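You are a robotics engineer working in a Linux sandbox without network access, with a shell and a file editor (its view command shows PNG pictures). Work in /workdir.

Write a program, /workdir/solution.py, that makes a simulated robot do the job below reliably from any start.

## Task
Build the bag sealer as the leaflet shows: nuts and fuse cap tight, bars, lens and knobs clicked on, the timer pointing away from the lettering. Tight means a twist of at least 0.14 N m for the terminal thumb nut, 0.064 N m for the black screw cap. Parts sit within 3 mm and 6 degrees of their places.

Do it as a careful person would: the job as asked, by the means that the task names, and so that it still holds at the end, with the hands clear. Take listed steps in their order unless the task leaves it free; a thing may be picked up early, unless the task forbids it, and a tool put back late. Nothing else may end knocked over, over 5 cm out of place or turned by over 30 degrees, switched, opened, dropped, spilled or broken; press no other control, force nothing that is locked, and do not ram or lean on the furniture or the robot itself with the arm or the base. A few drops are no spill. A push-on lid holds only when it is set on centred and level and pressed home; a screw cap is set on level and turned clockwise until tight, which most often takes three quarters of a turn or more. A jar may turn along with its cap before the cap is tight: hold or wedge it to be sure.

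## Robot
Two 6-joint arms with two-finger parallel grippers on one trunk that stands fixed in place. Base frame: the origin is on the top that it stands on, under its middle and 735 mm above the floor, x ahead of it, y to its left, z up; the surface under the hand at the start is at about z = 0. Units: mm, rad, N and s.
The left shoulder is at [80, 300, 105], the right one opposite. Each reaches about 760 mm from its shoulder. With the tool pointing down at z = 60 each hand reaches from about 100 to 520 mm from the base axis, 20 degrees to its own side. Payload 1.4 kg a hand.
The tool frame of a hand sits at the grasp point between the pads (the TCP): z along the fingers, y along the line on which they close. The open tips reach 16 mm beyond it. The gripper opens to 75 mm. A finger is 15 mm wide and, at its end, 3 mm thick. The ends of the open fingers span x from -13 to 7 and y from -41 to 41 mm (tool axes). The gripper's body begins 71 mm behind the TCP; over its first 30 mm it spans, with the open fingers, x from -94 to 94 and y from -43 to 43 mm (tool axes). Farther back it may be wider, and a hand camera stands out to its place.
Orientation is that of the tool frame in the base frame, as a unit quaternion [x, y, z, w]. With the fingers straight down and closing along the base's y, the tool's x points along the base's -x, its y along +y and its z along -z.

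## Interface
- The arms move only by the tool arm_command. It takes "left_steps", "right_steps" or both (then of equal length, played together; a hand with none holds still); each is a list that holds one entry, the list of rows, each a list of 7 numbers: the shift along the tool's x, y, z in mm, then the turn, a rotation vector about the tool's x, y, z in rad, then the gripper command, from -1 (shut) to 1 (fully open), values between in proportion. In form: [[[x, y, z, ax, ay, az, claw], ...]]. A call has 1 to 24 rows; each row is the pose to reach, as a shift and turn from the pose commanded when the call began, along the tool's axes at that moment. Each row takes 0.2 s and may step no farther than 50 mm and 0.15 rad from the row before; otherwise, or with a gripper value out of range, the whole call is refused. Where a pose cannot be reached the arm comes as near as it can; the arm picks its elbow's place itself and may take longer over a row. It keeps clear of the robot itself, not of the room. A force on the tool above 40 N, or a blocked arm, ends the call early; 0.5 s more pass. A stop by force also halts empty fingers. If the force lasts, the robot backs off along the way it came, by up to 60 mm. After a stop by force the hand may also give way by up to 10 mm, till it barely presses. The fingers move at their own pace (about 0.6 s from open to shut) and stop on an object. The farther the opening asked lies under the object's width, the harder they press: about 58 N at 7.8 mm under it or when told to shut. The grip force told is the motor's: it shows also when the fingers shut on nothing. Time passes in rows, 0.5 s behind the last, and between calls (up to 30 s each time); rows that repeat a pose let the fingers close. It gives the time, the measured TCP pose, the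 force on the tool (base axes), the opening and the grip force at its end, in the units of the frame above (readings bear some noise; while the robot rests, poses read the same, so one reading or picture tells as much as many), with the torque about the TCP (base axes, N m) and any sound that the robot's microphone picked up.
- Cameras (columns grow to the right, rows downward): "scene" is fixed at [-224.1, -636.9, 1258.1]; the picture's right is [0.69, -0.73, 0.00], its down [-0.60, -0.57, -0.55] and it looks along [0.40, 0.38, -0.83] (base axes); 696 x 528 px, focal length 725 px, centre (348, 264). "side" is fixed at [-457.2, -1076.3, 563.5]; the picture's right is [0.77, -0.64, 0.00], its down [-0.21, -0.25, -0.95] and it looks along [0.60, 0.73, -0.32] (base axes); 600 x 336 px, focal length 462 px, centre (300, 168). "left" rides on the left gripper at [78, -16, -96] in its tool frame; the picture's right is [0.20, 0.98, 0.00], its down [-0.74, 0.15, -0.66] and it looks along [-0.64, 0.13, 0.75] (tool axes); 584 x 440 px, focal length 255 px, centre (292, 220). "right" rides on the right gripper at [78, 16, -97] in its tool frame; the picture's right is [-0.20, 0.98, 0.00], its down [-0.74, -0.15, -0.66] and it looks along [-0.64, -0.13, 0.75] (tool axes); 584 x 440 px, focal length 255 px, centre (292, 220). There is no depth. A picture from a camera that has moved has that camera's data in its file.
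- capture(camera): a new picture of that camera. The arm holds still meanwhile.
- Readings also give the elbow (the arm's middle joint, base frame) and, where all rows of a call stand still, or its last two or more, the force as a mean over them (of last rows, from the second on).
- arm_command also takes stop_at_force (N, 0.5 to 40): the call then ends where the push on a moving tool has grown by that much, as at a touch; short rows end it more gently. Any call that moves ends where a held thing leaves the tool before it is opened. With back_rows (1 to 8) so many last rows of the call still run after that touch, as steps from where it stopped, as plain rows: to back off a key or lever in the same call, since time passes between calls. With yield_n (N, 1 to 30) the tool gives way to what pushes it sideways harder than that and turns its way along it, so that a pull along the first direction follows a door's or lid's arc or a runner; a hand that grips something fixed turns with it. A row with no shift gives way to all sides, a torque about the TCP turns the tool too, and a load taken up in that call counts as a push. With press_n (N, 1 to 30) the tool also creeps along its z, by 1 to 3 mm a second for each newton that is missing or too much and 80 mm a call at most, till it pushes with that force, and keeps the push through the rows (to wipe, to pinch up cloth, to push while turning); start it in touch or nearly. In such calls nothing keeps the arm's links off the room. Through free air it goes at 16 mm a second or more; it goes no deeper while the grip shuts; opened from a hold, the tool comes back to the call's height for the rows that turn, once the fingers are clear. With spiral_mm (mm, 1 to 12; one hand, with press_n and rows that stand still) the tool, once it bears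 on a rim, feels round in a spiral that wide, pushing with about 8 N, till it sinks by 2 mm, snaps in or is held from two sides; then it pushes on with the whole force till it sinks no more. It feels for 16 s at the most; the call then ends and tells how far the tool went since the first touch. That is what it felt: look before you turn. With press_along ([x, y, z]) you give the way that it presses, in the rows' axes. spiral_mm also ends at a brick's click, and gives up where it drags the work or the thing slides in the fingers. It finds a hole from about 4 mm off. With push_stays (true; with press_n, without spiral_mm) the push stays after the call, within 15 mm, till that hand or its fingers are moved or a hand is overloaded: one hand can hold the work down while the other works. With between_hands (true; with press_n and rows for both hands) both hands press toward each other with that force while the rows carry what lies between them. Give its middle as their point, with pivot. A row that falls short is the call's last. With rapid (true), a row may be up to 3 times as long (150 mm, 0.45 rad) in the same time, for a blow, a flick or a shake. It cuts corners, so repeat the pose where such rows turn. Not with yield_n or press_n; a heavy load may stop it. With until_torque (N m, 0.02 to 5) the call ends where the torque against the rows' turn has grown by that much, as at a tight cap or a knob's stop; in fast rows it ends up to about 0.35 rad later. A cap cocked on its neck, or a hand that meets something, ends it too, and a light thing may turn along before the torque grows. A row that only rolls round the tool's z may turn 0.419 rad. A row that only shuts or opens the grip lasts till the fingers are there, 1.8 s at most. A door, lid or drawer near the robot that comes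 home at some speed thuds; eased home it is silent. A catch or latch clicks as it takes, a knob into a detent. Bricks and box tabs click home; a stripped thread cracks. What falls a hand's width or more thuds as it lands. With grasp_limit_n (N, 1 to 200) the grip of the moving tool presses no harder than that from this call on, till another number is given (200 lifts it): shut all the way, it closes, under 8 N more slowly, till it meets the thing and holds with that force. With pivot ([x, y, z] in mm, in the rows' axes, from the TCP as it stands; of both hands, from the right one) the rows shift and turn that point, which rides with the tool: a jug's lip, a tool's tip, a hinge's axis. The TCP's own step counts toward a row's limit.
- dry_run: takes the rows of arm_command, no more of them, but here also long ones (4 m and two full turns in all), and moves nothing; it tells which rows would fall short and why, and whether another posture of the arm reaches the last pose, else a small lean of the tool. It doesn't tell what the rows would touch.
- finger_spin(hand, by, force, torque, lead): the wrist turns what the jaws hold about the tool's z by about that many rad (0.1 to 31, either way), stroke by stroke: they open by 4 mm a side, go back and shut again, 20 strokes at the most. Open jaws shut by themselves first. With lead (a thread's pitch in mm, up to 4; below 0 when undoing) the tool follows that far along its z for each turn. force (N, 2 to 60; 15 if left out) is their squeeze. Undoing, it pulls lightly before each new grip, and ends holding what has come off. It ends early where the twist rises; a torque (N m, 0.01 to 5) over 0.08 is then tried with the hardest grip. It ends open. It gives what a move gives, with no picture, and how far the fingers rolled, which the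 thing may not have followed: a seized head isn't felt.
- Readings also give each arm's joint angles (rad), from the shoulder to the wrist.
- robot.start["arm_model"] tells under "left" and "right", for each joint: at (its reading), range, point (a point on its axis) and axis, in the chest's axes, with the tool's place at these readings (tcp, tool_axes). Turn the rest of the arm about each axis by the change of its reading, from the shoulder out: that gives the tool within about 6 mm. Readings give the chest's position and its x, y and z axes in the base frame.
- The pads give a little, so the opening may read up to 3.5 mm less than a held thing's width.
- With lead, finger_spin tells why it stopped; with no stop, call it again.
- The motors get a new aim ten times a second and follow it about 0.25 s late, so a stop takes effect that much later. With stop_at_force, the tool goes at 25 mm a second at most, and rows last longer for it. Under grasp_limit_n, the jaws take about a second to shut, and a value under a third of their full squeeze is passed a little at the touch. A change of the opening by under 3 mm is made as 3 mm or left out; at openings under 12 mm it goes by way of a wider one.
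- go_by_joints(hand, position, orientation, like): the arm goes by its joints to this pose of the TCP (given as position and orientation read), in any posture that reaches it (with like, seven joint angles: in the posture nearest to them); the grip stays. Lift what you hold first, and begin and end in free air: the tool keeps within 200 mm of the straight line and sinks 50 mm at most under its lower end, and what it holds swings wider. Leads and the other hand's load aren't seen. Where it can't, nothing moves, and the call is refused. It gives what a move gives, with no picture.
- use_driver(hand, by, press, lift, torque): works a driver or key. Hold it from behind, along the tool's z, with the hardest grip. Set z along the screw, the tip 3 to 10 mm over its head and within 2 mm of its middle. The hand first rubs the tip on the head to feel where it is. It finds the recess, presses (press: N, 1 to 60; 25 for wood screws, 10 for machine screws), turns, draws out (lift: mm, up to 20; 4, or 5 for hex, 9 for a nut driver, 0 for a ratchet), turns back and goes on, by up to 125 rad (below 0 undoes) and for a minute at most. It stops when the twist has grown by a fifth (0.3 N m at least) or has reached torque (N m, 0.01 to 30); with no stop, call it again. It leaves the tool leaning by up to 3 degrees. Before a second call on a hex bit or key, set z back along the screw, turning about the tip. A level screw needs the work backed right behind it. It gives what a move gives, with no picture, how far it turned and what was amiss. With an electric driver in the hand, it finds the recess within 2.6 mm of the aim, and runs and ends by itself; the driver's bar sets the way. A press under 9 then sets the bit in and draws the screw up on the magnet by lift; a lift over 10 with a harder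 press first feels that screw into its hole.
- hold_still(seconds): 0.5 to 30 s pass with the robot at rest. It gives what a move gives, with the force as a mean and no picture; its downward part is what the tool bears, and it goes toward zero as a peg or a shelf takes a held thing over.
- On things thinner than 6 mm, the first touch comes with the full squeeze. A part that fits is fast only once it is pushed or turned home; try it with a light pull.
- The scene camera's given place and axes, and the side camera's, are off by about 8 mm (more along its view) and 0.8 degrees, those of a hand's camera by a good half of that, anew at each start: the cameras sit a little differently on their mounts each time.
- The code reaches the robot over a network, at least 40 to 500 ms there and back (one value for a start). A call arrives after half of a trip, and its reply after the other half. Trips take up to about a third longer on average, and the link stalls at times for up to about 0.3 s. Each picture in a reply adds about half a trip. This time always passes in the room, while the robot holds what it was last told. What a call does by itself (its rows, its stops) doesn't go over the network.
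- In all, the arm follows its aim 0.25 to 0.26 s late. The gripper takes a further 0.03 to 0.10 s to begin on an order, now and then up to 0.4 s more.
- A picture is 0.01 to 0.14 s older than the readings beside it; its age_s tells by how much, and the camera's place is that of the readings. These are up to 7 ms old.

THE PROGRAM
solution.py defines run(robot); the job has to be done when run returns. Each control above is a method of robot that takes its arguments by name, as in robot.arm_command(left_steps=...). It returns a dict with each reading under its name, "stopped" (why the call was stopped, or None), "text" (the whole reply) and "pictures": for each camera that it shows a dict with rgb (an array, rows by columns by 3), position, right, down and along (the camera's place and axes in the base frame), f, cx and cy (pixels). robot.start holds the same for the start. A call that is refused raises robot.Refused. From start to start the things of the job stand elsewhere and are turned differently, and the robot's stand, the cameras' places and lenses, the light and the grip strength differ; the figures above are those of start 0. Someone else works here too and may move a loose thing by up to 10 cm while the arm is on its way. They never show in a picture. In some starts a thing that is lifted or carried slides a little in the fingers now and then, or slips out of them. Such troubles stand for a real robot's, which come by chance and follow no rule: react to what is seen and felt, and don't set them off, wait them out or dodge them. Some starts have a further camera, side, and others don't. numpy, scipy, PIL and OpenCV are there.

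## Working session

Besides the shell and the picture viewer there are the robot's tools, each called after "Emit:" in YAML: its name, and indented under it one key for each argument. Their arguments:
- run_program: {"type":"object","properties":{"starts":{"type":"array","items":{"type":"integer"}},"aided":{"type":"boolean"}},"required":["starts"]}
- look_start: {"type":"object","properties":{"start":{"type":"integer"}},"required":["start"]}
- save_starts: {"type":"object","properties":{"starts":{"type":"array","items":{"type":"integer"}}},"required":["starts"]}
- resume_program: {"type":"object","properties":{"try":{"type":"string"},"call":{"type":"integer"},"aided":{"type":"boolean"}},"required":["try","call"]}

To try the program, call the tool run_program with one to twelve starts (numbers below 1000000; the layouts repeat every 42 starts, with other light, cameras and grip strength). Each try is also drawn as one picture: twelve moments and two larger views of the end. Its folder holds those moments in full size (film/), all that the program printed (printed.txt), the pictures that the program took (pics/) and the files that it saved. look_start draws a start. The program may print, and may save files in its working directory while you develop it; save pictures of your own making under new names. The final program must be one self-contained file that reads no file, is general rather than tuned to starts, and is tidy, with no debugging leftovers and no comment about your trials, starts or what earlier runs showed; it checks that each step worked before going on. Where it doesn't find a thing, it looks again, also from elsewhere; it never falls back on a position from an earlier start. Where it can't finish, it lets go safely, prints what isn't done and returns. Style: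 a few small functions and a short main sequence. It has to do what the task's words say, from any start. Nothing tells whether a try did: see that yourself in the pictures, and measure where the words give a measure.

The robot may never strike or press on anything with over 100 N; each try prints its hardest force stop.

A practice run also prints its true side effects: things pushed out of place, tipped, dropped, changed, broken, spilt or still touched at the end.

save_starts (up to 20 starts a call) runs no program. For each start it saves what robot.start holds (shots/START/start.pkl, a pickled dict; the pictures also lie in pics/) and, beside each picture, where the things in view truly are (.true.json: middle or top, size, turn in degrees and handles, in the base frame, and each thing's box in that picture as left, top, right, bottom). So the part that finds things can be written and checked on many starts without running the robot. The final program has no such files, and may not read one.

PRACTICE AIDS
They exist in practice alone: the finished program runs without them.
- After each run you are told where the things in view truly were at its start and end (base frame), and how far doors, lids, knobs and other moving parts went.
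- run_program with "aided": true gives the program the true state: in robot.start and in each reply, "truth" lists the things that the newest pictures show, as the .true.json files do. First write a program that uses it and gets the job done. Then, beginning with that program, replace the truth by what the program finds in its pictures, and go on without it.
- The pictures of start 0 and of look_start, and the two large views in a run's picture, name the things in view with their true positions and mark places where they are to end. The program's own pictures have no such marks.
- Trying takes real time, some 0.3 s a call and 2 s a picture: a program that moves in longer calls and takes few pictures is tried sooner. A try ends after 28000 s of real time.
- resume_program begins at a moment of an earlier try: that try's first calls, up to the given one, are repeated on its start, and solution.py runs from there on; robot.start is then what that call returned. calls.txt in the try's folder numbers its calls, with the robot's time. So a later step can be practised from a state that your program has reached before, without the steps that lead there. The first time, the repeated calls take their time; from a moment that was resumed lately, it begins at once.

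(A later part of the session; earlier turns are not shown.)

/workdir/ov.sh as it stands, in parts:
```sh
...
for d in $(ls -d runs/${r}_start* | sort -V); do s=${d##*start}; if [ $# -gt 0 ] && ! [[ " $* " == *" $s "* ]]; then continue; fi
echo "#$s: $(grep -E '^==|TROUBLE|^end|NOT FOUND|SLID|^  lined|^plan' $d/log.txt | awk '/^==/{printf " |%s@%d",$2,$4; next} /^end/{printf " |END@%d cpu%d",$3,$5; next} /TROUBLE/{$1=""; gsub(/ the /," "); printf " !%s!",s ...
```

Emit:
run_program:
  starts: [15,18,21,3,19,22,25,16,17,20,23,29]
  aided: true

```text
start 15: the program ran to its end; ended at 1133 s after 788 calls; force stops 0; side effects: none; picture: runs/037_start15/film.png
truly, at the start (base frame, mm): sealer body middle [302.0, -43.0, 53.0], turned -83.0 degrees; white insulator bar middle [332.0, 286.0, 14.0], turned -89.0 degrees; heating strip middle [386.0, 287.0, 17.0], turned -89.0 degrees; brown non-stick cover middle [438.0, 288.0, 16.0], turned -89.0 degrees; return spring middle [167.0, 188.0, 21.0], turned 129.0 degrees; sealer arm middle [426.0, -53.0, 31.0], turned -86.0 degrees; red hinge pin middle [338.0, -418.0, 15.0], turned -85.0 degrees; terminal thumb nut middle [293.0, 379.0, 13.0], turned 73.0 degrees; terminal thumb nut middle [492.0, 370.0, 7.0], turned 29.0 degrees; clamp bar middle [374.0, -320.0, 21.0], turned -85.0 degrees; clamp bar middle [422.0, -316.0, 21.0], turned -85.0 degrees; black push knob middle [417.0, -412.0, 23.0], turned -85.0 degrees; black screw cap middle [306.0, -319.0, 18.0], turned 107.0 degrees; orange lamp lens middle [316.0, -377.0, 14.0], turned -39.0 degrees; white timer knob middle [257.0, -423.0, 15.0], turned -17.0 degrees; sealer parts tray middle [354.0, 287.0, 9.0], turned -89.0 degrees
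truly, at the end (base frame, mm): sealer body middle [302.0, -43.0, 53.0], turned -83.0 degrees; white insulator bar middle [321.0, -109.0, 70.0], turned -83.0 degrees; heating strip middle [321.0, -109.0, 80.0], turned -83.0 degrees; brown non-stick cover middle [321.0, -109.0, 72.0], turned -83.0 degrees; return spring middle [167.0, 188.0, 21.0], turned 129.0 degrees; sealer arm middle [426.0, -53.0, 31.0], turned -86.0 degrees; red hinge pin middle [338.0, -418.0, 15.0], turned -85.0 degrees; fuse middle [252.0, -299.0, 22.0], turned -85.0 degrees; terminal thumb nut middle [312.0, -28.0, 94.0], turned 95.0 degrees; terminal thumb nut middle [331.0, -191.0, 89.0], turned 93.0 degrees; clamp bar middle [374.0, -320.0, 21.0], turned -85.0 degrees; clamp bar middle [422.0, -316.0, 21.0], turned -85.0 degrees; black push knob middle [417.0, -412.0, 23.0], turned -85.0 degrees; black screw cap middle [306.0, -319.0, 18.0], turned 107.0 degrees; orange lamp lens middle [316.0, -377.0, 14.0], turned -39.0 degrees; white timer knob middle [257.0, -423.0, 15.0], turned -17.0 degrees

start 18: the program ran to its end; ended at 1580 s after 976 calls; force stops 0; side effects: none; picture: runs/037_start18/film.png
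truly, at the start (base frame, mm): sealer body middle [267.0, 64.0, 53.0], turned -100.0 degrees; white insulator bar middle [325.0, 388.0, 14.0], turned -90.0 degrees; heating strip middle [379.0, 388.0, 17.0], turned -90.0 degrees; brown non-stick cover middle [431.0, 388.0, 16.0], turned -90.0 degrees; return spring middle [147.0, 246.0, 21.0], turned -153.0 degrees; sealer arm middle [429.0, 33.0, 31.0], turned -73.0 degrees; red hinge pin middle [255.0, -357.0, 14.0], turned -45.0 degrees; terminal thumb nut middle [493.0, 353.0, 7.0], turned 174.0 degrees; terminal thumb nut middle [239.0, 389.0, 13.0], turned -158.0 degrees; clamp bar middle [405.0, -220.0, 21.0], turned -90.0 degrees; clamp bar middle [453.0, -220.0, 21.0], turned -90.0 degrees; black push knob middle [440.0, -315.0, 23.0], turned -90.0 degrees; black screw cap middle [365.0, -284.0, 18.0], turned 24.0 degrees; orange lamp lens middle [306.0, -271.0, 14.0], turned -114.0 degrees; white timer knob middle [352.0, -186.0, 15.0], turned 138.0 degrees; sealer fittings tray middle [365.0, -255.0, 9.0], turned -90.0 degrees
truly, at the end (base frame, mm): sealer body middle [267.0, 64.0, 53.0], turned -100.0 degrees; white insulator bar middle [267.0, -5.0, 70.0], turned 80.0 degrees; heating strip middle [267.0, -6.0, 80.0], turned 80.0 degrees; brown non-stick cover middle [267.0, -5.0, 72.0], turned 80.0 degrees; return spring middle [147.0, 246.0, 21.0], turned -153.0 degrees; sealer arm middle [429.0, 33.0, 31.0], turned -73.0 degrees; red hinge pin middle [255.0, -357.0, 14.0], turned -45.0 degrees; fuse middle [285.0, -190.0, 22.0], turned -90.0 degrees; terminal thumb nut middle [281.0, 77.0, 89.0], turned -42.0 degrees; terminal thumb nut middle [254.0, -86.0, 94.0], turned 26.0 degrees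; clamp bar middle [405.0, -220.0, 21.0], turned -90.0 degrees; clamp bar middle [453.0, -220.0, 21.0], turned -90.0 degrees; black push knob middle [440.0, -315.0, 23.0], turned -90.0 degrees; black screw cap middle [365.0, -284.0, 18.0], turned 24.0 degrees; orange lamp lens middle [306.0, -271.0, 14.0], turned -114.0 degrees; white timer knob middle [352.0, -186.0, 15.0], turned 138.0 degrees

start 21: the program ran to its end; ended at 1529 s after 1022 calls; force stops 0; side effects: none; picture: runs/037_start21/film.png
truly, at the start (base frame, mm): sealer body middle [283.0, 81.0, 53.0], turned -77.0 degrees; white insulator bar middle [383.0, 405.0, 14.0], turned -83.0 degrees; heating strip middle [436.0, 412.0, 17.0], turned -83.0 degrees; brown non-stick cover middle [488.0, 418.0, 16.0], turned -83.0 degrees; return spring middle [193.0, 355.0, 21.0], turned -131.0 degrees; sealer arm middle [443.0, 78.0, 31.0], turned -89.0 degrees; red hinge pin middle [264.0, -349.0, 15.0], turned -110.0 degrees; fuse middle [254.0, -194.0, 22.0], turned -88.0 degrees; terminal thumb nut middle [337.0, 492.0, 13.0], turned -72.0 degrees; terminal thumb nut middle [296.0, 491.0, 13.0], turned -97.0 degrees; clamp bar middle [375.0, -220.0, 21.0], turned -88.0 degrees; clamp bar middle [423.0, -218.0, 21.0], turned -88.0 degrees; black push knob middle [413.0, -314.0, 23.0], turned -88.0 degrees; black screw cap middle [236.0, -231.0, 18.0], turned -109.0 degrees; orange lamp lens middle [325.0, -287.0, 14.0], turned -150.0 degrees; white timer knob middle [313.0, -178.0, 15.0], turned 54.0 degrees
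truly, at the end (base frame, mm): sealer body middle [283.0, 81.0, 53.0], turned -77.0 degrees; white insulator bar middle [310.0, 18.0, 70.0], turned 104.0 degrees; heating strip middle [311.0, 17.0, 80.0], turned 103.0 degrees; brown non-stick cover middle [490.0, 417.0, 16.0], turned -84.0 degrees; return spring middle [193.0, 355.0, 21.0], turned -131.0 degrees; sealer arm middle [443.0, 78.0, 31.0], turned -89.0 degrees; red hinge pin middle [264.0, -349.0, 15.0], turned -110.0 degrees; fuse middle [254.0, -194.0, 22.0], turned -88.0 degrees; terminal thumb nut middle [329.0, -62.0, 89.0], turned 10.0 degrees; terminal thumb nut middle [291.0, 97.0, 94.0], turned -174.0 degrees; clamp bar middle [375.0, -220.0, 21.0], turned -88.0 degrees; clamp bar middle [423.0, -218.0, 21.0], turned -88.0 degrees; black push knob middle [413.0, -314.0, 23.0], turned -88.0 degrees; black screw cap middle [236.0, -231.0, 18.0], turned -109.0 degrees; orange lamp lens middle [325.0, -287.0, 14.0], turned -150.0 degrees; white timer knob middle [313.0, -178.0, 15.0], turned 54.0 degrees

start 3: the program ran to its end; ended at 1213 s after 869 calls; force stops 0; side effects: none; picture: runs/037_start3/film.png
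truly, at the start (base frame, mm): sealer body middle [315.0, 116.0, 53.0], turned -94.0 degrees; white insulator bar middle [343.0, 435.0, 14.0], turned -90.0 degrees; heating strip middle [397.0, 435.0, 17.0], turned -90.0 degrees; brown non-stick cover middle [449.0, 435.0, 16.0], turned -90.0 degrees; return spring middle [139.0, 406.0, 21.0], turned -42.0 degrees; sealer arm middle [438.0, 95.0, 31.0], turned -95.0 degrees; red hinge pin middle [280.0, -247.0, 15.0], turned 120.0 degrees; fuse middle [285.0, -140.0, 22.0], turned -90.0 degrees; terminal thumb nut middle [228.0, 509.0, 7.0], turned -61.0 degrees; terminal thumb nut middle [341.0, 551.0, 9.0], turned -168.0 degrees; clamp bar middle [392.0, -184.0, 13.0], turned 92.0 degrees; clamp bar middle [453.0, -170.0, 21.0], turned -90.0 degrees; black push knob middle [431.0, -278.0, 23.0], turned 92.0 degrees; black screw cap middle [297.0, -185.0, 18.0], turned -122.0 degrees; orange lamp lens middle [285.0, -293.0, 14.0], turned 176.0 degrees; white timer knob middle [340.0, -121.0, 15.0], turned 155.0 degrees
truly, at the end (base frame, mm): sealer body middle [315.0, 116.0, 53.0], turned -94.0 degrees; white insulator bar middle [322.0, 47.0, 70.0], turned 86.0 degrees; heating strip middle [322.0, 47.0, 80.0], turned 86.0 degrees; brown non-stick cover middle [322.0, 47.0, 74.0], turned 86.0 degrees; return spring middle [139.0, 406.0, 21.0], turned -42.0 degrees; sealer arm middle [438.0, 95.0, 31.0], turned -95.0 degrees; red hinge pin middle [280.0, -247.0, 15.0], turned 120.0 degrees; fuse middle [285.0, -140.0, 22.0], turned -90.0 degrees; terminal thumb nut middle [328.0, 129.0, 94.0], turned -108.0 degrees; terminal thumb nut middle [317.0, -34.0, 89.0], turned -94.0 degrees; clamp bar middle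 [392.0, -184.0, 13.0], turned 92.0 degrees; clamp bar middle [453.0, -170.0, 21.0], turned -90.0 degrees; black push knob middle [431.0, -278.0, 23.0], turned 92.0 degrees; black screw cap middle [297.0, -185.0, 18.0], turned -122.0 degrees; orange lamp lens middle [285.0, -293.0, 14.0], turned 176.0 degrees; white timer knob middle [340.0, -121.0, 15.0], turned 155.0 degrees

start 19: the program ran to its end; ended at 954 s after 704 calls; force stops 0; side effects: none; picture: runs/037_start19/film.png
truly, at the start (base frame, mm): sealer body middle [314.0, 68.0, 53.0], turned -90.0 degrees; white insulator bar middle [343.0, 385.0, 14.0], turned -90.0 degrees; heating strip middle [397.0, 385.0, 17.0], turned -90.0 degrees; brown non-stick cover middle [449.0, 385.0, 16.0], turned -90.0 degrees; return spring middle [164.0, 281.0, 21.0], turned 113.0 degrees; sealer arm middle [446.0, 41.0, 31.0], turned -85.0 degrees; red hinge pin middle [249.0, -313.0, 15.0], turned -77.0 degrees; terminal thumb nut middle [293.0, 432.0, 13.0], turned 87.0 degrees; terminal thumb nut middle [495.0, 335.0, 9.0], turned 75.0 degrees; clamp bar middle [405.0, -220.0, 21.0], turned -90.0 degrees; clamp bar middle [453.0, -220.0, 21.0], turned -90.0 degrees; black push knob middle [420.0, -312.0, 23.0], turned 25.0 degrees; black screw cap middle [285.0, -245.0, 21.0], turned -90.0 degrees; orange lamp lens middle [236.0, -185.0, 8.0], turned 170.0 degrees; white timer knob middle [343.0, -215.0, 15.0], turned -90.0 degrees; sealer fittings tray middle [365.0, -255.0, 9.0], turned -90.0 degrees
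truly, at the end (base frame, mm): sealer body middle [314.0, 68.0, 53.0], turned -90.0 degrees; white insulator bar middle [343.0, 385.0, 14.0], turned -90.0 degrees; heating strip middle [397.0, 385.0, 17.0], turned -90.0 degrees; brown non-stick cover middle [449.0, 385.0, 16.0], turned -90.0 degrees; return spring middle [325.0, 116.0, 83.0], turned 75.0 degrees; sealer arm middle [446.0, 41.0, 31.0], turned -85.0 degrees; red hinge pin middle [250.0, -313.0, 15.0], turned -77.0 degrees; terminal thumb nut middle [293.0, 432.0, 13.0], turned 87.0 degrees; terminal thumb nut middle [495.0, 335.0, 9.0], turned 75.0 degrees; clamp bar middle [307.0, 0.0, 79.0], turned -89.0 degrees; clamp bar middle [345.0, 1.0, 79.0], turned -90.0 degrees; black push knob middle [420.0, -312.0, 23.0], turned 25.0 degrees; black screw cap middle [277.0, 108.0, 86.0], turned -104.0 degrees; orange lamp lens middle [236.0, -185.0, 8.0], turned 170.0 degrees; white timer knob middle [343.0, -215.0, 15.0], turned -90.0 degrees; sealer parts tray middle [365.0, 385.0, 9.0], turned -90.0 degrees

start 22: the program ran to its end; ended at 1267 s after 792 calls; force stops 0; side effects: none; picture: runs/037_start22/film.png
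truly, at the start (base frame, mm): sealer body middle [256.0, -27.0, 53.0], turned 78.0 degrees; white insulator bar middle [343.0, 285.0, 14.0], turned -90.0 degrees; heating strip middle [397.0, 285.0, 17.0], turned -90.0 degrees; brown non-stick cover middle [449.0, 285.0, 16.0], turned -90.0 degrees; return spring middle [192.0, 190.0, 21.0], turned 18.0 degrees; sealer arm middle [436.0, -46.0, 31.0], turned -109.0 degrees; red hinge pin middle [234.0, -454.0, 9.0], turned -173.0 degrees; fuse middle [285.0, -290.0, 22.0], turned -90.0 degrees; terminal thumb nut middle [281.0, 377.0, 13.0], turned 133.0 degrees; terminal thumb nut middle [441.0, 363.0, 13.0], turned 90.0 degrees; clamp bar middle [405.0, -320.0, 21.0], turned -90.0 degrees; clamp bar middle [453.0, -320.0, 21.0], turned -90.0 degrees; black push knob middle [357.0, -379.0, 23.0], turned -125.0 degrees; black screw cap middle [261.0, -343.0, 18.0], turned -82.0 degrees; orange lamp lens middle [368.0, -429.0, 14.0], turned -98.0 degrees; white timer knob middle [368.0, -300.0, 15.0], turned 96.0 degrees
truly, at the end (base frame, mm): sealer body middle [256.0, -27.0, 53.0], turned 78.0 degrees; white insulator bar middle [343.0, 285.0, 14.0], turned -90.0 degrees; heating strip middle [397.0, 285.0, 17.0], turned -90.0 degrees; brown non-stick cover middle [449.0, 285.0, 16.0], turned -90.0 degrees; return spring middle [233.0, -71.0, 83.0], turned -57.0 degrees; sealer arm middle [436.0, -46.0, 31.0], turned -109.0 degrees; red hinge pin middle [234.0, -454.0, 9.0], turned -173.0 degrees; terminal thumb nut middle [281.0, 377.0, 13.0], turned 133.0 degrees; terminal thumb nut middle [441.0, 363.0, 13.0], turned 90.0 degrees; clamp bar middle [241.0, 47.0, 79.0], turned 78.0 degrees; clamp bar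 middle [278.0, 38.0, 79.0], turned 78.0 degrees; black push knob middle [357.0, -379.0, 23.0], turned -125.0 degrees; black screw cap middle [284.0, -74.0, 86.0], turned -68.0 degrees; orange lamp lens middle [368.0, -429.0, 14.0], turned -98.0 degrees; white timer knob middle [368.0, -300.0, 15.0], turned 96.0 degrees; sealer fittings tray middle [365.0, -355.0, 9.0], turned -90.0 degrees

start 25: the program ran to its end; ended at 1718 s after 1086 calls; force stops 0; side effects: none; picture: runs/037_start25/film.png
truly, at the start (base frame, mm): sealer body middle [273.0, 51.0, 53.0], turned -99.0 degrees; white insulator bar middle [364.0, 420.0, 14.0], turned -81.0 degrees; heating strip middle [417.0, 428.0, 17.0], turned -81.0 degrees; brown non-stick cover middle [476.0, 418.0, 16.0], turned -83.0 degrees; return spring middle [160.0, 261.0, 21.0], turned -113.0 degrees; sealer arm middle [460.0, 86.0, 31.0], turned -93.0 degrees; red hinge pin middle [282.0, -358.0, 15.0], turned -158.0 degrees; fuse middle [285.0, -190.0, 22.0], turned -90.0 degrees; terminal thumb nut middle [250.0, 438.0, 9.0], turned -111.0 degrees; terminal thumb nut middle [312.0, 412.0, 13.0], turned -81.0 degrees; clamp bar middle [405.0, -220.0, 21.0], turned -90.0 degrees; clamp bar middle [459.0, -295.0, 13.0], turned 99.0 degrees; black push knob middle [351.0, -249.0, 23.0], turned -127.0 degrees; black screw cap middle [208.0, -291.0, 12.0], turned 172.0 degrees; orange lamp lens middle [345.0, -369.0, 8.0], turned -155.0 degrees; white timer knob middle [357.0, -181.0, 15.0], turned -106.0 degrees
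truly, at the end (base frame, mm): sealer body middle [273.0, 51.0, 53.0], turned -99.0 degrees; white insulator bar middle [364.0, 420.0, 14.0], turned -81.0 degrees; heating strip middle [397.0, 238.0, 2.0], turned -118.0 degrees; brown non-stick cover middle [476.0, 418.0, 16.0], turned -83.0 degrees; sealer arm middle [460.0, 86.0, 31.0], turned -93.0 degrees; red hinge pin middle [282.0, -358.0, 15.0], turned -158.0 degrees; fuse middle [273.0, -202.0, 9.0], turned -90.0 degrees; terminal thumb nut middle [250.0, 438.0, 9.0], turned -111.0 degrees; terminal thumb nut middle [312.0, 412.0, 13.0], turned -81.0 degrees; clamp bar middle [294.0, -21.0, 79.0], turned -99.0 degrees; clamp bar middle [256.0, -15.0, 79.0], turned 81.0 degrees; black push knob middle [351.0, -249.0, 23.0], turned -127.0 degrees; black screw cap middle [208.0, -291.0, 12.0], turned 172.0 degrees; orange lamp lens middle [345.0, -369.0, 8.0], turned -155.0 degrees; white timer knob middle [357.0, -181.0, 15.0], turned -106.0 degrees; sealer parts tray middle [386.0, 423.0, 9.0], turned -81.0 degrees

start 16: the program ran to its end; ended at 1867 s after 1260 calls; force stops 0; side effects: none; picture: runs/037_start16/film.png
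truly, at the start (base frame, mm): sealer body middle [305.0, 56.0, 53.0], turned -91.0 degrees; white insulator bar middle [352.0, 393.0, 14.0], turned -90.0 degrees; heating strip middle [406.0, 393.0, 17.0], turned -90.0 degrees; brown non-stick cover middle [458.0, 392.0, 16.0], turned -90.0 degrees; return spring middle [118.0, 243.0, 21.0], turned 68.0 degrees; sealer arm middle [446.0, 92.0, 31.0], turned -96.0 degrees; red hinge pin middle [329.0, -346.0, 15.0], turned -73.0 degrees; fuse middle [270.0, -237.0, 22.0], turned -81.0 degrees; terminal thumb nut middle [110.0, 463.0, 7.0], turned 21.0 degrees; terminal thumb nut middle [236.0, 406.0, 7.0], turned -110.0 degrees; clamp bar middle [393.0, -248.0, 21.0], turned -81.0 degrees; clamp bar middle [441.0, -240.0, 21.0], turned -81.0 degrees; black push knob middle [458.0, -348.0, 23.0], turned -56.0 degrees; black screw cap middle [279.0, -291.0, 21.0], turned -81.0 degrees; orange lamp lens middle [348.0, -302.0, 14.0], turned -112.0 degrees; white timer knob middle [344.0, -203.0, 15.0], turned -131.0 degrees
truly, at the end (base frame, mm): sealer body middle [305.0, 56.0, 53.0], turned -91.0 degrees; white insulator bar middle [352.0, 393.0, 14.0], turned -90.0 degrees; heating strip middle [406.0, 393.0, 17.0], turned -90.0 degrees; brown non-stick cover middle [458.0, 392.0, 16.0], turned -90.0 degrees; return spring middle [317.0, 104.0, 83.0], turned 74.0 degrees; sealer arm middle [446.0, 92.0, 31.0], turned -96.0 degrees; red hinge pin middle [330.0, -343.0, 15.0], turned -73.0 degrees; fuse middle [292.0, -160.0, 3.0], turned -90.0 degrees; terminal thumb nut middle [110.0, 463.0, 7.0], turned 21.0 degrees; terminal thumb nut middle [236.0, 406.0, 7.0], turned -110.0 degrees; clamp bar middle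 [334.0, -13.0, 79.0], turned 89.0 degrees; clamp bar middle [296.0, -12.0, 79.0], turned 89.0 degrees; black push knob middle [459.0, -346.0, 23.0], turned -57.0 degrees; black screw cap middle [271.0, -295.0, 21.0], turned -80.0 degrees; orange lamp lens middle [350.0, -299.0, 14.0], turned -113.0 degrees; white timer knob middle [346.0, -200.0, 15.0], turned -132.0 degrees

start 17: the program ran to its end; ended at 2008 s after 1341 calls; force stops 0; side effects: none; picture: runs/037_start17/film.png
truly, at the start (base frame, mm): sealer body middle [267.0, 43.0, 53.0], turned -90.0 degrees; white insulator bar middle [344.0, 400.0, 14.0], turned -84.0 degrees; heating strip middle [398.0, 406.0, 17.0], turned -84.0 degrees; brown non-stick cover middle [450.0, 411.0, 16.0], turned -84.0 degrees; return spring middle [143.0, 251.0, 21.0], turned 105.0 degrees; sealer arm middle [409.0, 61.0, 31.0], turned -86.0 degrees; red hinge pin middle [372.0, -367.0, 15.0], turned 121.0 degrees; fuse middle [264.0, -226.0, 22.0], turned -81.0 degrees; terminal thumb nut middle [285.0, 455.0, 13.0], turned -84.0 degrees; terminal thumb nut middle [307.0, 417.0, 13.0], turned -27.0 degrees; clamp bar middle [387.0, -237.0, 21.0], turned -81.0 degrees; clamp bar middle [434.0, -229.0, 21.0], turned -81.0 degrees; black push knob middle [436.0, -325.0, 23.0], turned -81.0 degrees; black screw cap middle [304.0, -197.0, 18.0], turned 171.0 degrees; orange lamp lens middle [348.0, -258.0, 14.0], turned -82.0 degrees; white timer knob middle [302.0, -280.0, 15.0], turned -129.0 degrees
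truly, at the end (base frame, mm): sealer body middle [267.0, 43.0, 53.0], turned -90.0 degrees; white insulator bar middle [344.0, 400.0, 14.0], turned -84.0 degrees; heating strip middle [398.0, 406.0, 17.0], turned -84.0 degrees; brown non-stick cover middle [450.0, 411.0, 16.0], turned -84.0 degrees; return spring middle [143.0, 251.0, 21.0], turned 105.0 degrees; sealer arm middle [279.0, 68.0, 106.0], turned -90.0 degrees; red hinge pin middle [271.0, 193.0, 92.0], turned -90.0 degrees; fuse middle [264.0, -226.0, 22.0], turned -81.0 degrees; terminal thumb nut middle [285.0, 455.0, 13.0], turned -84.0 degrees; terminal thumb nut middle [307.0, 417.0, 13.0], turned -27.0 degrees; clamp bar middle [387.0, -237.0, 21.0], turned -81.0 degrees; clamp bar middle [434.0, -229.0, 21.0], turned -81.0 degrees; black push knob middle [434.0, -328.0, 23.0], turned -75.0 degrees; black screw cap middle [304.0, -199.0, 18.0], turned -99.0 degrees; orange lamp lens middle [227.0, 31.0, 70.0], turned -41.0 degrees; white timer knob middle [234.0, 141.0, 73.0], turned -87.0 degrees

start 20: the program ran to its end; ended at 2492 s after 1626 calls; force stops 0; side effects: none; picture: runs/037_start20/film.png
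truly, at the start (base frame, mm): sealer body middle [263.0, -46.0, 53.0], turned -79.0 degrees; white insulator bar middle [325.0, 302.0, 14.0], turned -82.0 degrees; heating strip middle [378.0, 310.0, 17.0], turned -82.0 degrees; brown non-stick cover middle [430.0, 317.0, 16.0], turned -82.0 degrees; sealer arm middle [443.0, -28.0, 31.0], turned -84.0 degrees; red hinge pin middle [232.0, -408.0, 9.0], turned 7.0 degrees; fuse middle [285.0, -290.0, 22.0], turned -90.0 degrees; terminal thumb nut middle [449.0, 170.0, 7.0], turned 148.0 degrees; terminal thumb nut middle [236.0, 370.0, 13.0], turned -93.0 degrees; clamp bar middle [405.0, -320.0, 21.0], turned -90.0 degrees; clamp bar middle [453.0, -320.0, 21.0], turned -90.0 degrees; black push knob middle [462.0, -445.0, 23.0], turned 140.0 degrees; black screw cap middle [279.0, -437.0, 18.0], turned 126.0 degrees; orange lamp lens middle [336.0, -407.0, 14.0], turned -117.0 degrees; white timer knob middle [321.0, -358.0, 15.0], turned 160.0 degrees; sealer parts tray middle [346.0, 305.0, 9.0], turned -82.0 degrees
truly, at the end (base frame, mm): sealer body middle [263.0, -46.0, 53.0], turned -79.0 degrees; white insulator bar middle [325.0, 302.0, 14.0], turned -82.0 degrees; heating strip middle [378.0, 310.0, 17.0], turned -82.0 degrees; brown non-stick cover middle [430.0, 317.0, 16.0], turned -82.0 degrees; sealer arm middle [266.0, -21.0, 106.0], turned -81.0 degrees; red hinge pin middle [240.0, 102.0, 92.0], turned -82.0 degrees; fuse middle [285.0, -290.0, 22.0], turned -90.0 degrees; terminal thumb nut middle [449.0, 170.0, 7.0], turned 148.0 degrees; terminal thumb nut middle [236.0, 370.0, 13.0], turned -93.0 degrees; clamp bar middle [405.0, -320.0, 21.0], turned -90.0 degrees; clamp bar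 middle [453.0, -320.0, 21.0], turned -90.0 degrees; black push knob middle [446.0, -435.0, 23.0], turned 105.0 degrees; black screw cap middle [277.0, -438.0, 18.0], turned -157.0 degrees; orange lamp lens middle [226.0, -66.0, 70.0], turned -46.0 degrees; white timer knob middle [212.0, 44.0, 73.0], turned -79.0 degrees; sealer fittings tray middle [365.0, -355.0, 9.0], turned -90.0 degrees

start 23: the program ran to its end; ended at 1489 s after 1062 calls; force stops 0; side effects: none; picture: runs/037_start23/film.png
truly, at the start (base frame, mm): sealer body middle [294.0, 84.0, 53.0], turned -88.0 degrees; white insulator bar middle [359.0, 429.0, 14.0], turned -87.0 degrees; heating strip middle [413.0, 432.0, 17.0], turned -87.0 degrees; brown non-stick cover middle [465.0, 435.0, 16.0], turned -87.0 degrees; return spring middle [202.0, 337.0, 21.0], turned -138.0 degrees; sealer arm middle [411.0, 71.0, 31.0], turned -93.0 degrees; red hinge pin middle [320.0, -218.0, 15.0], turned 144.0 degrees; terminal thumb nut middle [270.0, 457.0, 13.0], turned -77.0 degrees; terminal thumb nut middle [306.0, 427.0, 13.0], turned -87.0 degrees; clamp bar middle [392.0, -207.0, 21.0], turned -97.0 degrees; clamp bar middle [439.0, -213.0, 21.0], turned -97.0 degrees; black push knob middle [414.0, -305.0, 23.0], turned -97.0 degrees; black screw cap middle [269.0, -216.0, 21.0], turned -97.0 degrees; orange lamp lens middle [246.0, -175.0, 14.0], turned -128.0 degrees; white timer knob middle [258.0, -312.0, 15.0], turned -67.0 degrees; sealer fittings tray middle [348.0, -236.0, 9.0], turned -97.0 degrees
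truly, at the end (base frame, mm): sealer body middle [294.0, 84.0, 53.0], turned -88.0 degrees; white insulator bar middle [359.0, 429.0, 14.0], turned -87.0 degrees; heating strip middle [413.0, 432.0, 17.0], turned -87.0 degrees; brown non-stick cover middle [465.0, 435.0, 16.0], turned -87.0 degrees; return spring middle [202.0, 337.0, 21.0], turned -138.0 degrees; sealer arm middle [307.0, 109.0, 106.0], turned -87.0 degrees; red hinge pin middle [294.0, 234.0, 92.0], turned -87.0 degrees; terminal thumb nut middle [270.0, 457.0, 13.0], turned -77.0 degrees; terminal thumb nut middle [306.0, 427.0, 13.0], turned -87.0 degrees; clamp bar middle [392.0, -207.0, 21.0], turned -97.0 degrees; clamp bar middle [439.0, -213.0, 21.0], turned -97.0 degrees; black push knob middle [313.0, -25.0, 138.0], turned -67.0 degrees; black screw cap middle [269.0, -216.0, 21.0], turned -97.0 degrees; orange lamp lens middle [255.0, 71.0, 70.0], turned 178.0 degrees; white timer knob middle [258.0, 181.0, 73.0], turned -92.0 degrees; sealer parts tray middle [381.0, 431.0, 9.0], turned -87.0 degrees

start 29: the program ran to its end; ended at 2076 s after 1504 calls; force stops 0; side effects: none; picture: runs/037_start29/film.png
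truly, at the start (base frame, mm): sealer body middle [275.0, 64.0, 53.0], turned -104.0 degrees; white insulator bar middle [338.0, 433.0, 14.0], turned -88.0 degrees; heating strip middle [392.0, 435.0, 17.0], turned -88.0 degrees; brown non-stick cover middle [444.0, 437.0, 16.0], turned -88.0 degrees; return spring middle [224.0, 287.0, 21.0], turned -85.0 degrees; sealer arm middle [429.0, 57.0, 31.0], turned -90.0 degrees; red hinge pin middle [391.0, -342.0, 15.0], turned -80.0 degrees; terminal thumb nut middle [492.0, 358.0, 9.0], turned -13.0 degrees; terminal thumb nut middle [299.0, 468.0, 13.0], turned 163.0 degrees; clamp bar middle [418.0, -241.0, 21.0], turned -80.0 degrees; clamp bar middle [465.0, -233.0, 21.0], turned -80.0 degrees; black push knob middle [469.0, -328.0, 23.0], turned -80.0 degrees; black screw cap middle [361.0, -221.0, 18.0], turned 147.0 degrees; orange lamp lens middle [236.0, -215.0, 8.0], turned -133.0 degrees; white timer knob middle [384.0, -272.0, 15.0], turned 93.0 degrees; sealer fittings tray middle [385.0, -282.0, 9.0], turned -80.0 degrees
truly, at the end (base frame, mm): sealer body middle [275.0, 64.0, 53.0], turned -104.0 degrees; white insulator bar middle [338.0, 433.0, 14.0], turned -88.0 degrees; heating strip middle [392.0, 435.0, 17.0], turned -88.0 degrees; brown non-stick cover middle [444.0, 437.0, 16.0], turned -88.0 degrees; return spring middle [224.0, 287.0, 21.0], turned -85.0 degrees; sealer arm middle [293.0, 85.0, 106.0], turned -105.0 degrees; red hinge pin middle [318.0, 208.0, 92.0], turned -105.0 degrees; terminal thumb nut middle [492.0, 358.0, 9.0], turned -13.0 degrees; terminal thumb nut middle [299.0, 468.0, 13.0], turned 163.0 degrees; clamp bar middle [418.0, -241.0, 21.0], turned -80.0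 degrees; clamp bar middle [465.0, -233.0, 21.0], turned -80.0 degrees; black push knob middle [192.0, -165.0, 17.0], turned -66.0 degrees; black screw cap middle [359.0, -223.0, 18.0], turned -123.0 degrees; orange lamp lens middle [233.0, 62.0, 70.0], turned 93.0 degrees; white timer knob middle [267.0, 167.0, 73.0], turned -103.0 degrees; sealer parts tray middle [360.0, 434.0, 9.0], turned -88.0 degrees
```

```bash
cd /workdir; for s in 15 18 21 3; do echo "--- $s"; grep -h "^KEY\|^DROP\|TROUBLE\|^==\|^LEFT\|^CAP\|^plan" runs/037_start$s/log.txt | cut -c1-130 | head -45; done
```

```text
--- 15
KEY 15
plan insulator left take 1.1 on 2.0 direct 3.1 spots 0 contact [ 0.   0.  10.5] tilt -22.5 inset 11
DROP insulator h 53 tilt 0 [340.5 284.1  57.1]
plan strip left take 1.8 on 1.5 direct 3.3 spots 0 contact [0.  0.  0.8] tilt -22.5 inset 11
DROP strip h 39 tilt -0 [395.3 287.6  54.8]
plan nut left take 1.0 on 1.1 direct 2.1 spots 0 contact [ 0  0 10] tilt -22.5 inset 11
DROP nut h 48 tilt -25 [308.8 385.6  59.6]
plan nut left take 0.8 on 5.9 direct 10.6 spots 143 contact [ 0  0 10] tilt -7.5 inset 11
DROP nut h 54 tilt -11 [493.7 367.9  41.8]
plan cover left take 1.3 on 1.4 direct 2.7 spots 0 contact [ 0.   0.  13.5] tilt -22.5 inset 11
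DROP cover h 43 tilt 0 [446.6 287.2  48.5]
== insulator t 302.6 cpu 125
plan insulator left take 1.1 on 2.0 direct 3.1 spots 0 contact [ 0.   0.  10.5] tilt -22.5 inset 11
== strip t 592.1 cpu 174
plan strip left take 1.8 on 2.5 direct 4.3 spots 0 contact [0.  0.  0.8] tilt -22.5 inset 11
== nut t 709.8 cpu 185
plan nut left take 0.6 on 1.1 direct 1.7 spots 0 contact [ 0  0 10] tilt -22.5 inset 11
== nut t 758.4 cpu 189
plan nut left take 4.2 on 2.0 direct 6.2 spots 0 contact [ 0  0 10] tilt -37.5 inset 11
plan nut right take 0.6 on 0.5 direct 1.1 spots 0 contact [ 0  0 10] tilt -15.0 inset 7
TROUBLE the nut is not where it was let go
== cover t 1029.8 cpu 237
plan cover left take 1.3 on 1.4 direct 2.6 spots 0 contact [ 0.   0.  13.5] tilt -22.5 inset 11
LEFT []
--- 18
KEY 18
plan insulator left take 0.5 on 0.7 direct 1.2 spots 0 contact [ 0.   0.  10.5] tilt -7.5 inset 11
DROP insulator h 41 tilt 0 [318.1 390.2  43.3]
plan strip left take 0.5 on 0.9 direct 1.4 spots 0 contact [0.  0.  0.8] tilt -7.5 inset 11
DROP strip h 36 tilt -0 [372.9 392.   47.5]
plan nut left take 0.6 on 0.8 direct 1.3 spots 0 contact [ 0  0 10] tilt -7.5 inset 11
DROP nut h 64 tilt 4 [491.7 358.2  63.6]
plan nut left take 0.8 on 1.4 direct 2.3 spots 0 contact [ 0  0 10] tilt 15.0 inset 11
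DROP nut h 51 tilt 5 [234.7 392.9  49. ]
plan cover left take 0.3 on 0.8 direct 1.1 spots 0 contact [ 0.   0.  13.5] tilt -7.5 inset 7
DROP cover h 44 tilt -0 [427.3 391.7  48.1]
== insulator t 305.6 cpu 106
plan insulator left take 0.5 on 0.8 direct 1.3 spots 0 contact [ 0.   0.  10.5] tilt -7.5 inset 11
== strip t 557.7 cpu 165
plan strip left take 0.5 on 0.9 direct 1.4 spots 0 contact [0.  0.  0.8] tilt -7.5 inset 11
== nut t 618.7 cpu 172
plan nut left take 3.7 on 3.8 direct 7.6 spots 0 contact [ 0  0 10] tilt -45.0 inset 13
TROUBLE the nut does not go in
plan nut left take 3.2 on 4.7 direct 7.9 spots 0 contact [ 0  0 10] tilt -60.0 inset 7
TROUBLE the nut is not where it was let go
plan nut right take 2.1 on 0.8 direct 2.8 spots 0 contact [ 0  0 10] tilt -15.0 inset 7
plan nut left take 1.5 on 1.7 direct 3.1 spots 0 contact [ 0  0 10] tilt 15.0 inset 7
plan nut right take 1.2 on 1.6 direct 2.8 spots 0 contact [ 0  0 10] tilt -30.0 inset 7
plan nut left take 2.2 on 2.2 direct 4.3 spots 0 contact [ 0  0 10] tilt 0.0 inset 7
== nut t 1373.5 cpu 307
plan nut left take 0.8 on 1.5 direct 2.3 spots 0 contact [ 0  0 10] tilt 15.0 inset 11
== cover t 1483.8 cpu 312
plan cover left take 0.3 on 0.9 direct 1.1 spots 0 contact [ 0.   0.  13.5] tilt -7.5 inset 7
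LEFT ['nut']
--- 21
KEY 21
plan insulator left take 0.5 on 0.8 direct 1.4 spots 0 contact [ 0.   0.  10.5] tilt -7.5 inset 11
DROP insulator h 56 tilt 0 [372.9 408.1  56.5]
plan strip left take 0.8 on 0.8 direct 1.6 spots 0 contact [0.  0.  0.8] tilt -15.0 inset 11
DROP strip h 53 tilt -0 [429.3 416.4  63.8]
plan nut left take 2.7 on 0.8 direct 3.5 spots 0 contact [ 0  0 10] tilt -7.5 inset 11
DROP nut h 50 tilt 34 [286.7 483.5  50.1]
plan nut left take 1.0 on 1.1 direct 2.0 spots 0 contact [ 0  0 10] tilt -22.5 inset 11
DROP nut h 42 tilt -27 [326.3 501.1  40.7]
plan cover left take 0.5 on 0.9 direct 1.4 spots 0 contact [ 0.   0.  13.5] tilt -7.5 inset 7
DROP cover h 63 tilt 0 [479.5 421.9  67.1]
== insulator t 260.8 cpu 101
plan insulator left take 0.5 on 0.8 direct 1.4 spots 0 contact [ 0.   0.  10.5] tilt -7.5 inset 11
== strip t 450.4 cpu 146
plan strip left take 0.6 on 1.0 direct 1.6 spots 0 contact [0.  0.  0.8] tilt -7.5 inset 11
== nut t 501.7 cpu 151
plan nut left take 2.0 on 0.8 direct 2.8 spots 0 contact [ 0  0 10] tilt -7.5 inset 11
== nut t 557.4 cpu 154
plan nut left take 18.8 on 16.3 direct inf spots 160 contact [ 0  0 10] tilt -142.5 inset 13
TROUBLE the fingers did not get round the nut
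plan nut left take 21.8 on 16.8 direct inf spots 160 contact [ 0  0 10] tilt -142.5 inset 13
TROUBLE the fingers did not get round the nut
plan nut left take 24.8 on 17.3 direct inf spots 160 contact [ 0  0 10] tilt -142.5 inset 13
TROUBLE the fingers did not get round the nut
plan nut left take 27.8 on 17.8 direct inf spots 160 contact [ 0  0 10] tilt -142.5 inset 13
TROUBLE the fingers did not get round the nut
plan nut left take 2.6 on 3.2 direct 5.8 spots 0 contact [ 0  0 10] tilt -15.0 inset 11
TROUBLE the nut is not where it was let go
== cover t 1495.6 cpu 389
CAP
LEFT ['cover']
--- 3
KEY 3
plan insulator left take 0.5 on 1.0 direct 1.5 spots 0 contact [ 0.   0.  10.5] tilt -7.5 inset 11
DROP insulator h 28 tilt -0 [343.9 442.6  32.1]
plan strip left take 0.7 on 1.0 direct 1.7 spots 0 contact [0.  0.  0.8] tilt -15.0 inset 11
DROP strip h 57 tilt 0 [399.6 442.1  70.5]
plan nut left take 0.5 on 0.9 direct 1.4 spots 0 contact [ 0  0 10] tilt -7.5 inset 11
DROP nut h 29 tilt -5 [226.8 512.9  25.2]
plan nut left take 1.2 on 1.9 direct 3.1 spots 0 contact [ 0  0 10] tilt -37.5 inset 11
DROP nut h 44 tilt -24 [337.4 559.6  39.3]
plan cover left take 0.4 on 1.1 direct 1.5 spots 0 contact [ 0.   0.  13.5] tilt -7.5 inset 7
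DROP cover h 54 tilt -0 [451.7 442.1  59.7]
== insulator t 252.2 cpu 127
plan insulator left take 0.5 on 1.0 direct 1.5 spots 0 contact [ 0.   0.  10.5] tilt -7.5 inset 11
TROUBLE the fingers did not get round the insulator
plan insulator left take 1.5 on 2.3 direct 3.8 spots 0 contact [ 0.   0.  10.5] tilt -22.5 inset 11
== strip t 668.4 cpu 229
plan strip left take 0.6 on 1.3 direct 1.9 spots 0 contact [0.  0.  0.8] tilt -7.5 inset 11
== nut t 995.6 cpu 256
plan nut left take 0.5 on 0.9 direct 1.4 spots 0 contact [ 0  0 10] tilt -7.5 inset 11
== nut t 1032.2 cpu 259
plan nut left take 1.4 on 4.7 direct 6.1 spots 0 contact [ 0  0 10] tilt 60.0 inset 11
== cover t 1103.9 cpu 263
plan cover left take 0.4 on 1.1 direct 1.5 spots 0 contact [ 0.   0.  13.5] tilt -7.5 inset 7
LEFT []
```

```bash
cd /workdir && for s in 19 22 25 16 17 20 23 29; do echo "--- $s"; grep -h "^DROP\|TROUBLE\|^==\|^LEFT\|^CAP\|^plan" runs/037_start$s/log.txt | awk '/^==/{f=1} f||/^DROP|TROUBLE/' | sed 's/direct.*spots/sp/; s/contact //; s/  */ /g' | cut -c1-100 | head -48; done
```

```text
--- 19
DROP bar h 42 tilt 0 [ 449.4 -215.9 45.4]
DROP bar h 36 tilt -0 [ 402.2 -215.2 39.3]
DROP spring h 37 tilt 15 [153. 279.2 29.1]
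DROP fuse h 56 tilt 3 [ 280.3 -189.8 57.1]
DROP cap h 37 tilt 29 [ 276.4 -252.6 39.1]
== bar t 278.5 cpu 121
plan bar right take 0.5 on 0.7 sp 0 [ 0 0 25] tilt -15.0 inset 7
== bar t 472.4 cpu 169
plan bar right take 0.5 on 0.6 sp 0 [ 0 0 25] tilt -15.0 inset 7
== spring t 571.9 cpu 178
plan spring left take 4.0 on 4.5 sp 0 [ 0 0 31] tilt -60.0 inset 11
TROUBLE the spring is not where it was let go
== fuse t 762.2 cpu 219
plan fuse right take 1.0 on 1.1 sp 0 [ 0 0 27] tilt -22.5 inset 11
== cap t 851.0 cpu 223
plan cap right take 0.7 on 0.8 sp 0 [ 0 0 20] tilt -22.5 inset 7
LEFT []
--- 22
DROP bar h 40 tilt -0 [ 390.5 -325.3 39.6]
DROP bar h 29 tilt 0 [ 438. -325.5 26.6]
DROP spring h 43 tilt 34 [190. 197.1 45.1]
DROP fuse h 59 tilt 24 [ 272.7 -293.9 61.7]
== bar t 312.1 cpu 137
plan bar right take 0.2 on 0.6 sp 0 [ 0 0 25] tilt -7.5 inset 7
== bar t 546.7 cpu 187
plan bar right take 0.3 on 0.7 sp 0 [ 0 0 25] tilt -7.5 inset 7
== spring t 655.0 cpu 197
plan spring left take 0.8 on 10.7 sp 136 [ 0 0 31] tilt 105.0 inset 11
plan spring left take 3.6 on 4.0 sp 136 [ 0 0 31] tilt -52.5 inset 11
TROUBLE the spring is not where it was
plan spring left take 2.5 on 11.9 sp 136 [ 0 0 31] tilt 75.0 inset 11
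plan spring right take 0.9 on 0.4 sp 0 [ 0 0 31] tilt -15.0 inset 7
== fuse t 1063.2 cpu 339
plan fuse right take 0.2 on 0.6 sp 0 [ 0 0 27] tilt 0.0 inset 7
== cap t 1111.4 cpu 344
plan cap right take 1.6 on 10.7 sp 139 [ 0 0 20] tilt 90.0 inset 11
== cap t 1173.7 cpu 385
plan cap right take 2.8 on 4.4 sp 139 [ 0 0 20] tilt 52.5 inset 11
LEFT []
--- 25
DROP bar h 31 tilt -0 [ 399.6 -222.2 36.1]
DROP bar h 34 tilt -0 [ 439.8 -301.6 46.5]
DROP spring h 25 tilt -21 [173.7 259.6 29.7]
DROP fuse h 65 tilt 20 [ 267.7 -197.8 65.5]
== bar t 318.7 cpu 155
plan bar right take 0.3 on 0.6 sp 0 [ 0 0 25] tilt -7.5 inset 7
== bar t 519.0 cpu 193
plan bar right take 3.3 on 25.3 sp 117 [ 0 0 23] tilt -97.5 inset 13
plan bar right take 4.5 on 15.1 sp 117 [ 0 0 23] tilt -82.5 inset 13
plan bar left take 0.7 on 0.5 sp 0 [ 0 0 25] tilt -15.0 inset 7
== spring t 727.6 cpu 224
plan spring left take 0.4 on 0.7 sp 0 [ 0 0 31] tilt 7.5 inset 7
== fuse t 793.5 cpu 229
plan fuse left take inf on inf sp 0 [ 0 0 27] tilt -180.0 inset 7
TROUBLE no hand can get the fuse to its place
plan fuse left take inf on inf sp 0 [ 0 0 27] tilt -180.0 inset 7
TROUBLE no hand can get the fuse to its place
plan fuse right take 21.0 on 3.4 sp 0 [ 0 0 27] tilt 30.0 inset 13
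TROUBLE the fingers did not get round the fuse
plan fuse left take 18.7 on 4.1 sp 0 [ 0 0 27] tilt 45.0 inset 13
TROUBLE the fuse is not where it was
plan fuse left take 24.0 on 6.2 sp 152 [ 0 0 27] tilt -60.0 inset 13
TROUBLE the left arm was stopped: stopped in row 18 (left hand): the held thing left the tool; the c
plan fuse left take 25.6 on 9.2 sp 152 [ 0 0 27] tilt -60.0 inset 13
TROUBLE the fingers did not get round the fuse
== cap t 1712.1 cpu 464
CAP
LEFT ['fuse', 'cap']
--- 16
DROP bar h 48 tilt -0 [ 389.6 -246. 49.3]
DROP bar h 29 tilt -0 [ 439. -237.5 32.6]
DROP spring h 50 tilt -33 [148.3 232.5 53.9]
DROP fuse h 60 tilt 25 [ 254.2 -233.9 60.7]
DROP cap h 27 tilt 21 [ 269.6 -293.6 25.7]
== bar t 268.8 cpu 134
plan bar right take 0.5 on 0.6 sp 0 [ 0 0 25] tilt -15.0 inset 7
== bar t 514.5 cpu 193
plan bar right take 0.4 on 0.7 sp 0 [ 0 0 25] tilt -7.5 inset 7
== spring t 596.3 cpu 201
plan spring left take 2.0 on 4.5 sp 0 [ 0 0 31] tilt -60.0 inset 11
TROUBLE the left arm was stopped: stopped in row 1 (left hand): the held thing left the tool; the co
plan spring left take 5.1 on 16.6 sp 134 [ 0 0 31] tilt -97.5 inset 11
plan spring right take 5.5 on 6.0 sp 134 [ 0 0 31] tilt 52.5 inset 13
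TROUBLE the spring is not where it was
plan spring left take 6.3 on 19.8 sp 141 [ 0 0 31] tilt 97.5 inset 13
plan spring left take 6.3 on 8.5 sp 141 [ 0 0 31] tilt -60.0 inset 11
TROUBLE the spring is not where it was let go
== fuse t 1375.3 cpu 450
plan fuse right take 16.2 on 46.6 sp 154 [ 0 0 27] tilt -90.0 inset 13
plan fuse right take 22.4 on 6.1 sp 154 [ 0 0 27] tilt -60.0 inset 13
TROUBLE the fingers did not get round the fuse
plan fuse right take 25.6 on 9.1 sp 150 [ 0 0 27] tilt -60.0 inset 13
TROUBLE the fingers did not get round the fuse
plan fuse right take 16.7 on 59.0 sp 152 [ 0 0 27] tilt 90.0 inset 13
CAP
LEFT ['fuse', 'cap']
--- 17
DROP timer h 59 tilt -24 [ 307.3 -275.3 65. ]
DROP lens h 47 tilt -9 [ 350.1 -254.3 52.9]
DROP lever h 34 tilt -0 [396.8 190.4 45.8]
DROP pin h 42 tilt 8 [ 389.4 -357.9 56.2]
DROP knob h 54 tilt -34 [ 452.3 -317.1 50.4]
== timer t 319.6 cpu 112
plan timer right take 0.6 on 1.4 sp 0 [ 0 0 11] tilt -15.0 inset 11
TROUBLE the timer is not where it was
plan timer right take 1.5 on 1.8 sp 0 [ 0 0 11] tilt -22.5 inset 11
== lens t 704.5 cpu 239
plan lens right take 0.5 on 0.8 sp 0 [0 0 9] tilt -7.5 inset 11
== lever t 763.6 cpu 242
plan lever left take 0.6 on 1.2 sp 0 [60. 0. 3.5] tilt -7.5 inset 11
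plan lever right take 1.5 on 1.2 sp 0 [60. 0. 3.5] tilt -37.5 inset 7
plan lever left take 1.4 on 2.0 sp 0 [60. 0. 3.5] tilt 7.5 inset 7
plan lever left take 2.2 on 2.4 sp 0 [60. 0. 3.5] tilt -22.5 inset 7
== pin t 1234.8 cpu 275
plan pin right take 3.6 on 3.4 sp 0 [ 0 0 11] tilt -75.0 inset 11
== knob t 1374.5 cpu 280
TROUBLE the knob is not to be seen
plan knob left take inf on inf sp 11 [ 0 0 26] tilt -180.0 inset 7
TROUBLE no hand can get the knob to its place
TROUBLE the knob is not to be seen
TROUBLE the knob is not to be seen
CAP
LEFT ['knob']
--- 20
DROP timer h 36 tilt -3 [ 315.3 -358.8 36.2]
DROP lens h 30 tilt 2 [ 326.6 -405. 33.4]
DROP lever h 41 tilt -0 [420.5 101. 59.2]
DROP pin h 29 tilt 34 [ 228.3 -424.4 34.5]
DROP knob h 53 tilt -4 [ 450.4 -441.2 41.9]
== timer t 316.6 cpu 131
plan timer right take 0.5 on 0.8 sp 0 [ 0 0 11] tilt -7.5 inset 11
TROUBLE the timer is not where it was
plan timer right take 1.1 on 1.3 sp 0 [ 0 0 11] tilt -15.0 inset 11
== lens t 685.9 cpu 221
plan lens right take 0.5 on 0.6 sp 0 [0 0 9] tilt -7.5 inset 11
== lever t 752.2 cpu 225
plan lever left take 0.9 on 0.9 sp 0 [60. 0. 3.5] tilt -7.5 inset 11
plan lever right take 0.9 on 0.9 sp 0 [60. 0. 3.5] tilt -30.0 inset 7
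plan lever left take 1.5 on 1.8 sp 0 [60. 0. 3.5] tilt -22.5 inset 7
TROUBLE the fingers did not get round the lever
== pin t 1109.8 cpu 272
plan pin right take 3.3 on 7.8 sp 114 [ 0 0 -12] tilt -97.5 inset 11
plan pin left take 0.6 on 1.0 sp 0 [ 0 0 11] tilt -82.5 inset 11
== knob t 1275.8 cpu 302
plan knob right take 0.6 on 1.4 sp 0 [ 0 0 26] tilt -22.5 inset 7
TROUBLE the knob does not go in
plan knob right take 2.1 on 2.4 sp 0 [ 0 0 26] tilt -37.5 inset 7
TROUBLE the knob does not go in
plan knob right take 1.8 on 5.2 sp 0 [ 0 0 26] tilt 22.5 inset 7
TROUBLE the knob does not go in
plan knob right take 4.6 on 5.4 sp 11 [ 0 0 26] tilt -22.5 inset 7
TROUBLE the knob does not go in
CAP
LEFT ['knob']
--- 23
DROP timer h 53 tilt 10 [ 236.5 -314.5 50.5]
DROP lens h 30 tilt -27 [ 235.8 -175.4 36.1]
DROP lever h 51 tilt 0 [411.7 191.9 64.8]
DROP pin h 33 tilt -20 [ 311.8 -213.7 39.5]
DROP knob h 54 tilt -2 [ 398.3 -312.4 50.3]
== timer t 279.2 cpu 123
plan timer right take 1.1 on 1.5 sp 0 [ 0 0 11] tilt -22.5 inset 11
== lens t 496.8 cpu 165
plan lens right take 2.3 on 2.4 sp 0 [0 0 9] tilt 0.0 inset 13
== lever t 548.3 cpu 169
plan lever left take 0.7 on 1.5 sp 0 [60. 0. 3.5] tilt -7.5 inset 11
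== pin t 664.6 cpu 182
plan pin right take 2.7 on 4.0 sp 115 [ 0 0 11] tilt -75.0 inset 11
== knob t 808.9 cpu 213
plan knob right take 1.1 on 1.2 sp 0 [ 0 0 26] tilt -30.0 inset 7
TROUBLE the knob does not go in
plan knob right take 2.9 on 3.0 sp 0 [ 0 0 26] tilt -45.0 inset 7
TROUBLE the knob does not go in
plan knob right take 2.1 on 5.4 sp 11 [ 0 0 26] tilt 30.0 inset 7
LEFT []
--- 29
DROP timer h 27 tilt 0 [ 381. -262.8 29.3]
DROP lens h 46 tilt -16 [ 234.1 -206.8 46.7]
DROP lever h 30 tilt -0 [409.3 198.5 44. ]
DROP pin h 41 tilt -8 [ 380.1 -332.1 57.3]
DROP knob h 26 tilt -18 [ 469.9 -314.1 16. ]
== timer t 287.8 cpu 129
plan timer right take 1.2 on 1.5 sp 0 [ 0 0 11] tilt -22.5 inset 11
== lens t 473.1 cpu 174
plan lens right take 0.6 on 0.8 sp 0 [0 0 9] tilt -15.0 inset 11
TROUBLE the lens does not go in
plan lens right take 1.1 on 2.0 sp 0 [0 0 9] tilt 7.5 inset 11
== lever t 839.1 cpu 226
plan lever left take 0.6 on 1.1 sp 0 [60. 0. 3.5] tilt 0.0 inset 11
TROUBLE the lever is not where it was let go
== pin t 1025.1 cpu 294
plan pin right take 0.6 on 9.0 sp 147 [ 0 0 11] tilt 90.0 inset 11
plan pin left take 2.4 on 2.2 sp 0 [ 0 0 11] tilt 67.5 inset 13
TROUBLE the pin does not come over its place
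plan pin left take 5.5 on 5.2 sp 147 [ 0 0 11] tilt 67.5 inset 13
== knob t 1444.0 cpu 389
plan knob right take 1.1 on 1.3 sp 0 [ 0 0 26] tilt -30.0 inset 7
TROUBLE the knob does not go in
plan knob right take 2.9 on 3.1 sp 0 [ 0 0 26] tilt -45.0 inset 7
TROUBLE the knob does not go in
plan knob right take 1.4 on 7.0 sp 13 [ 0 0 26] tilt -7.5 inset 7
CAP
LEFT ['knob']
```

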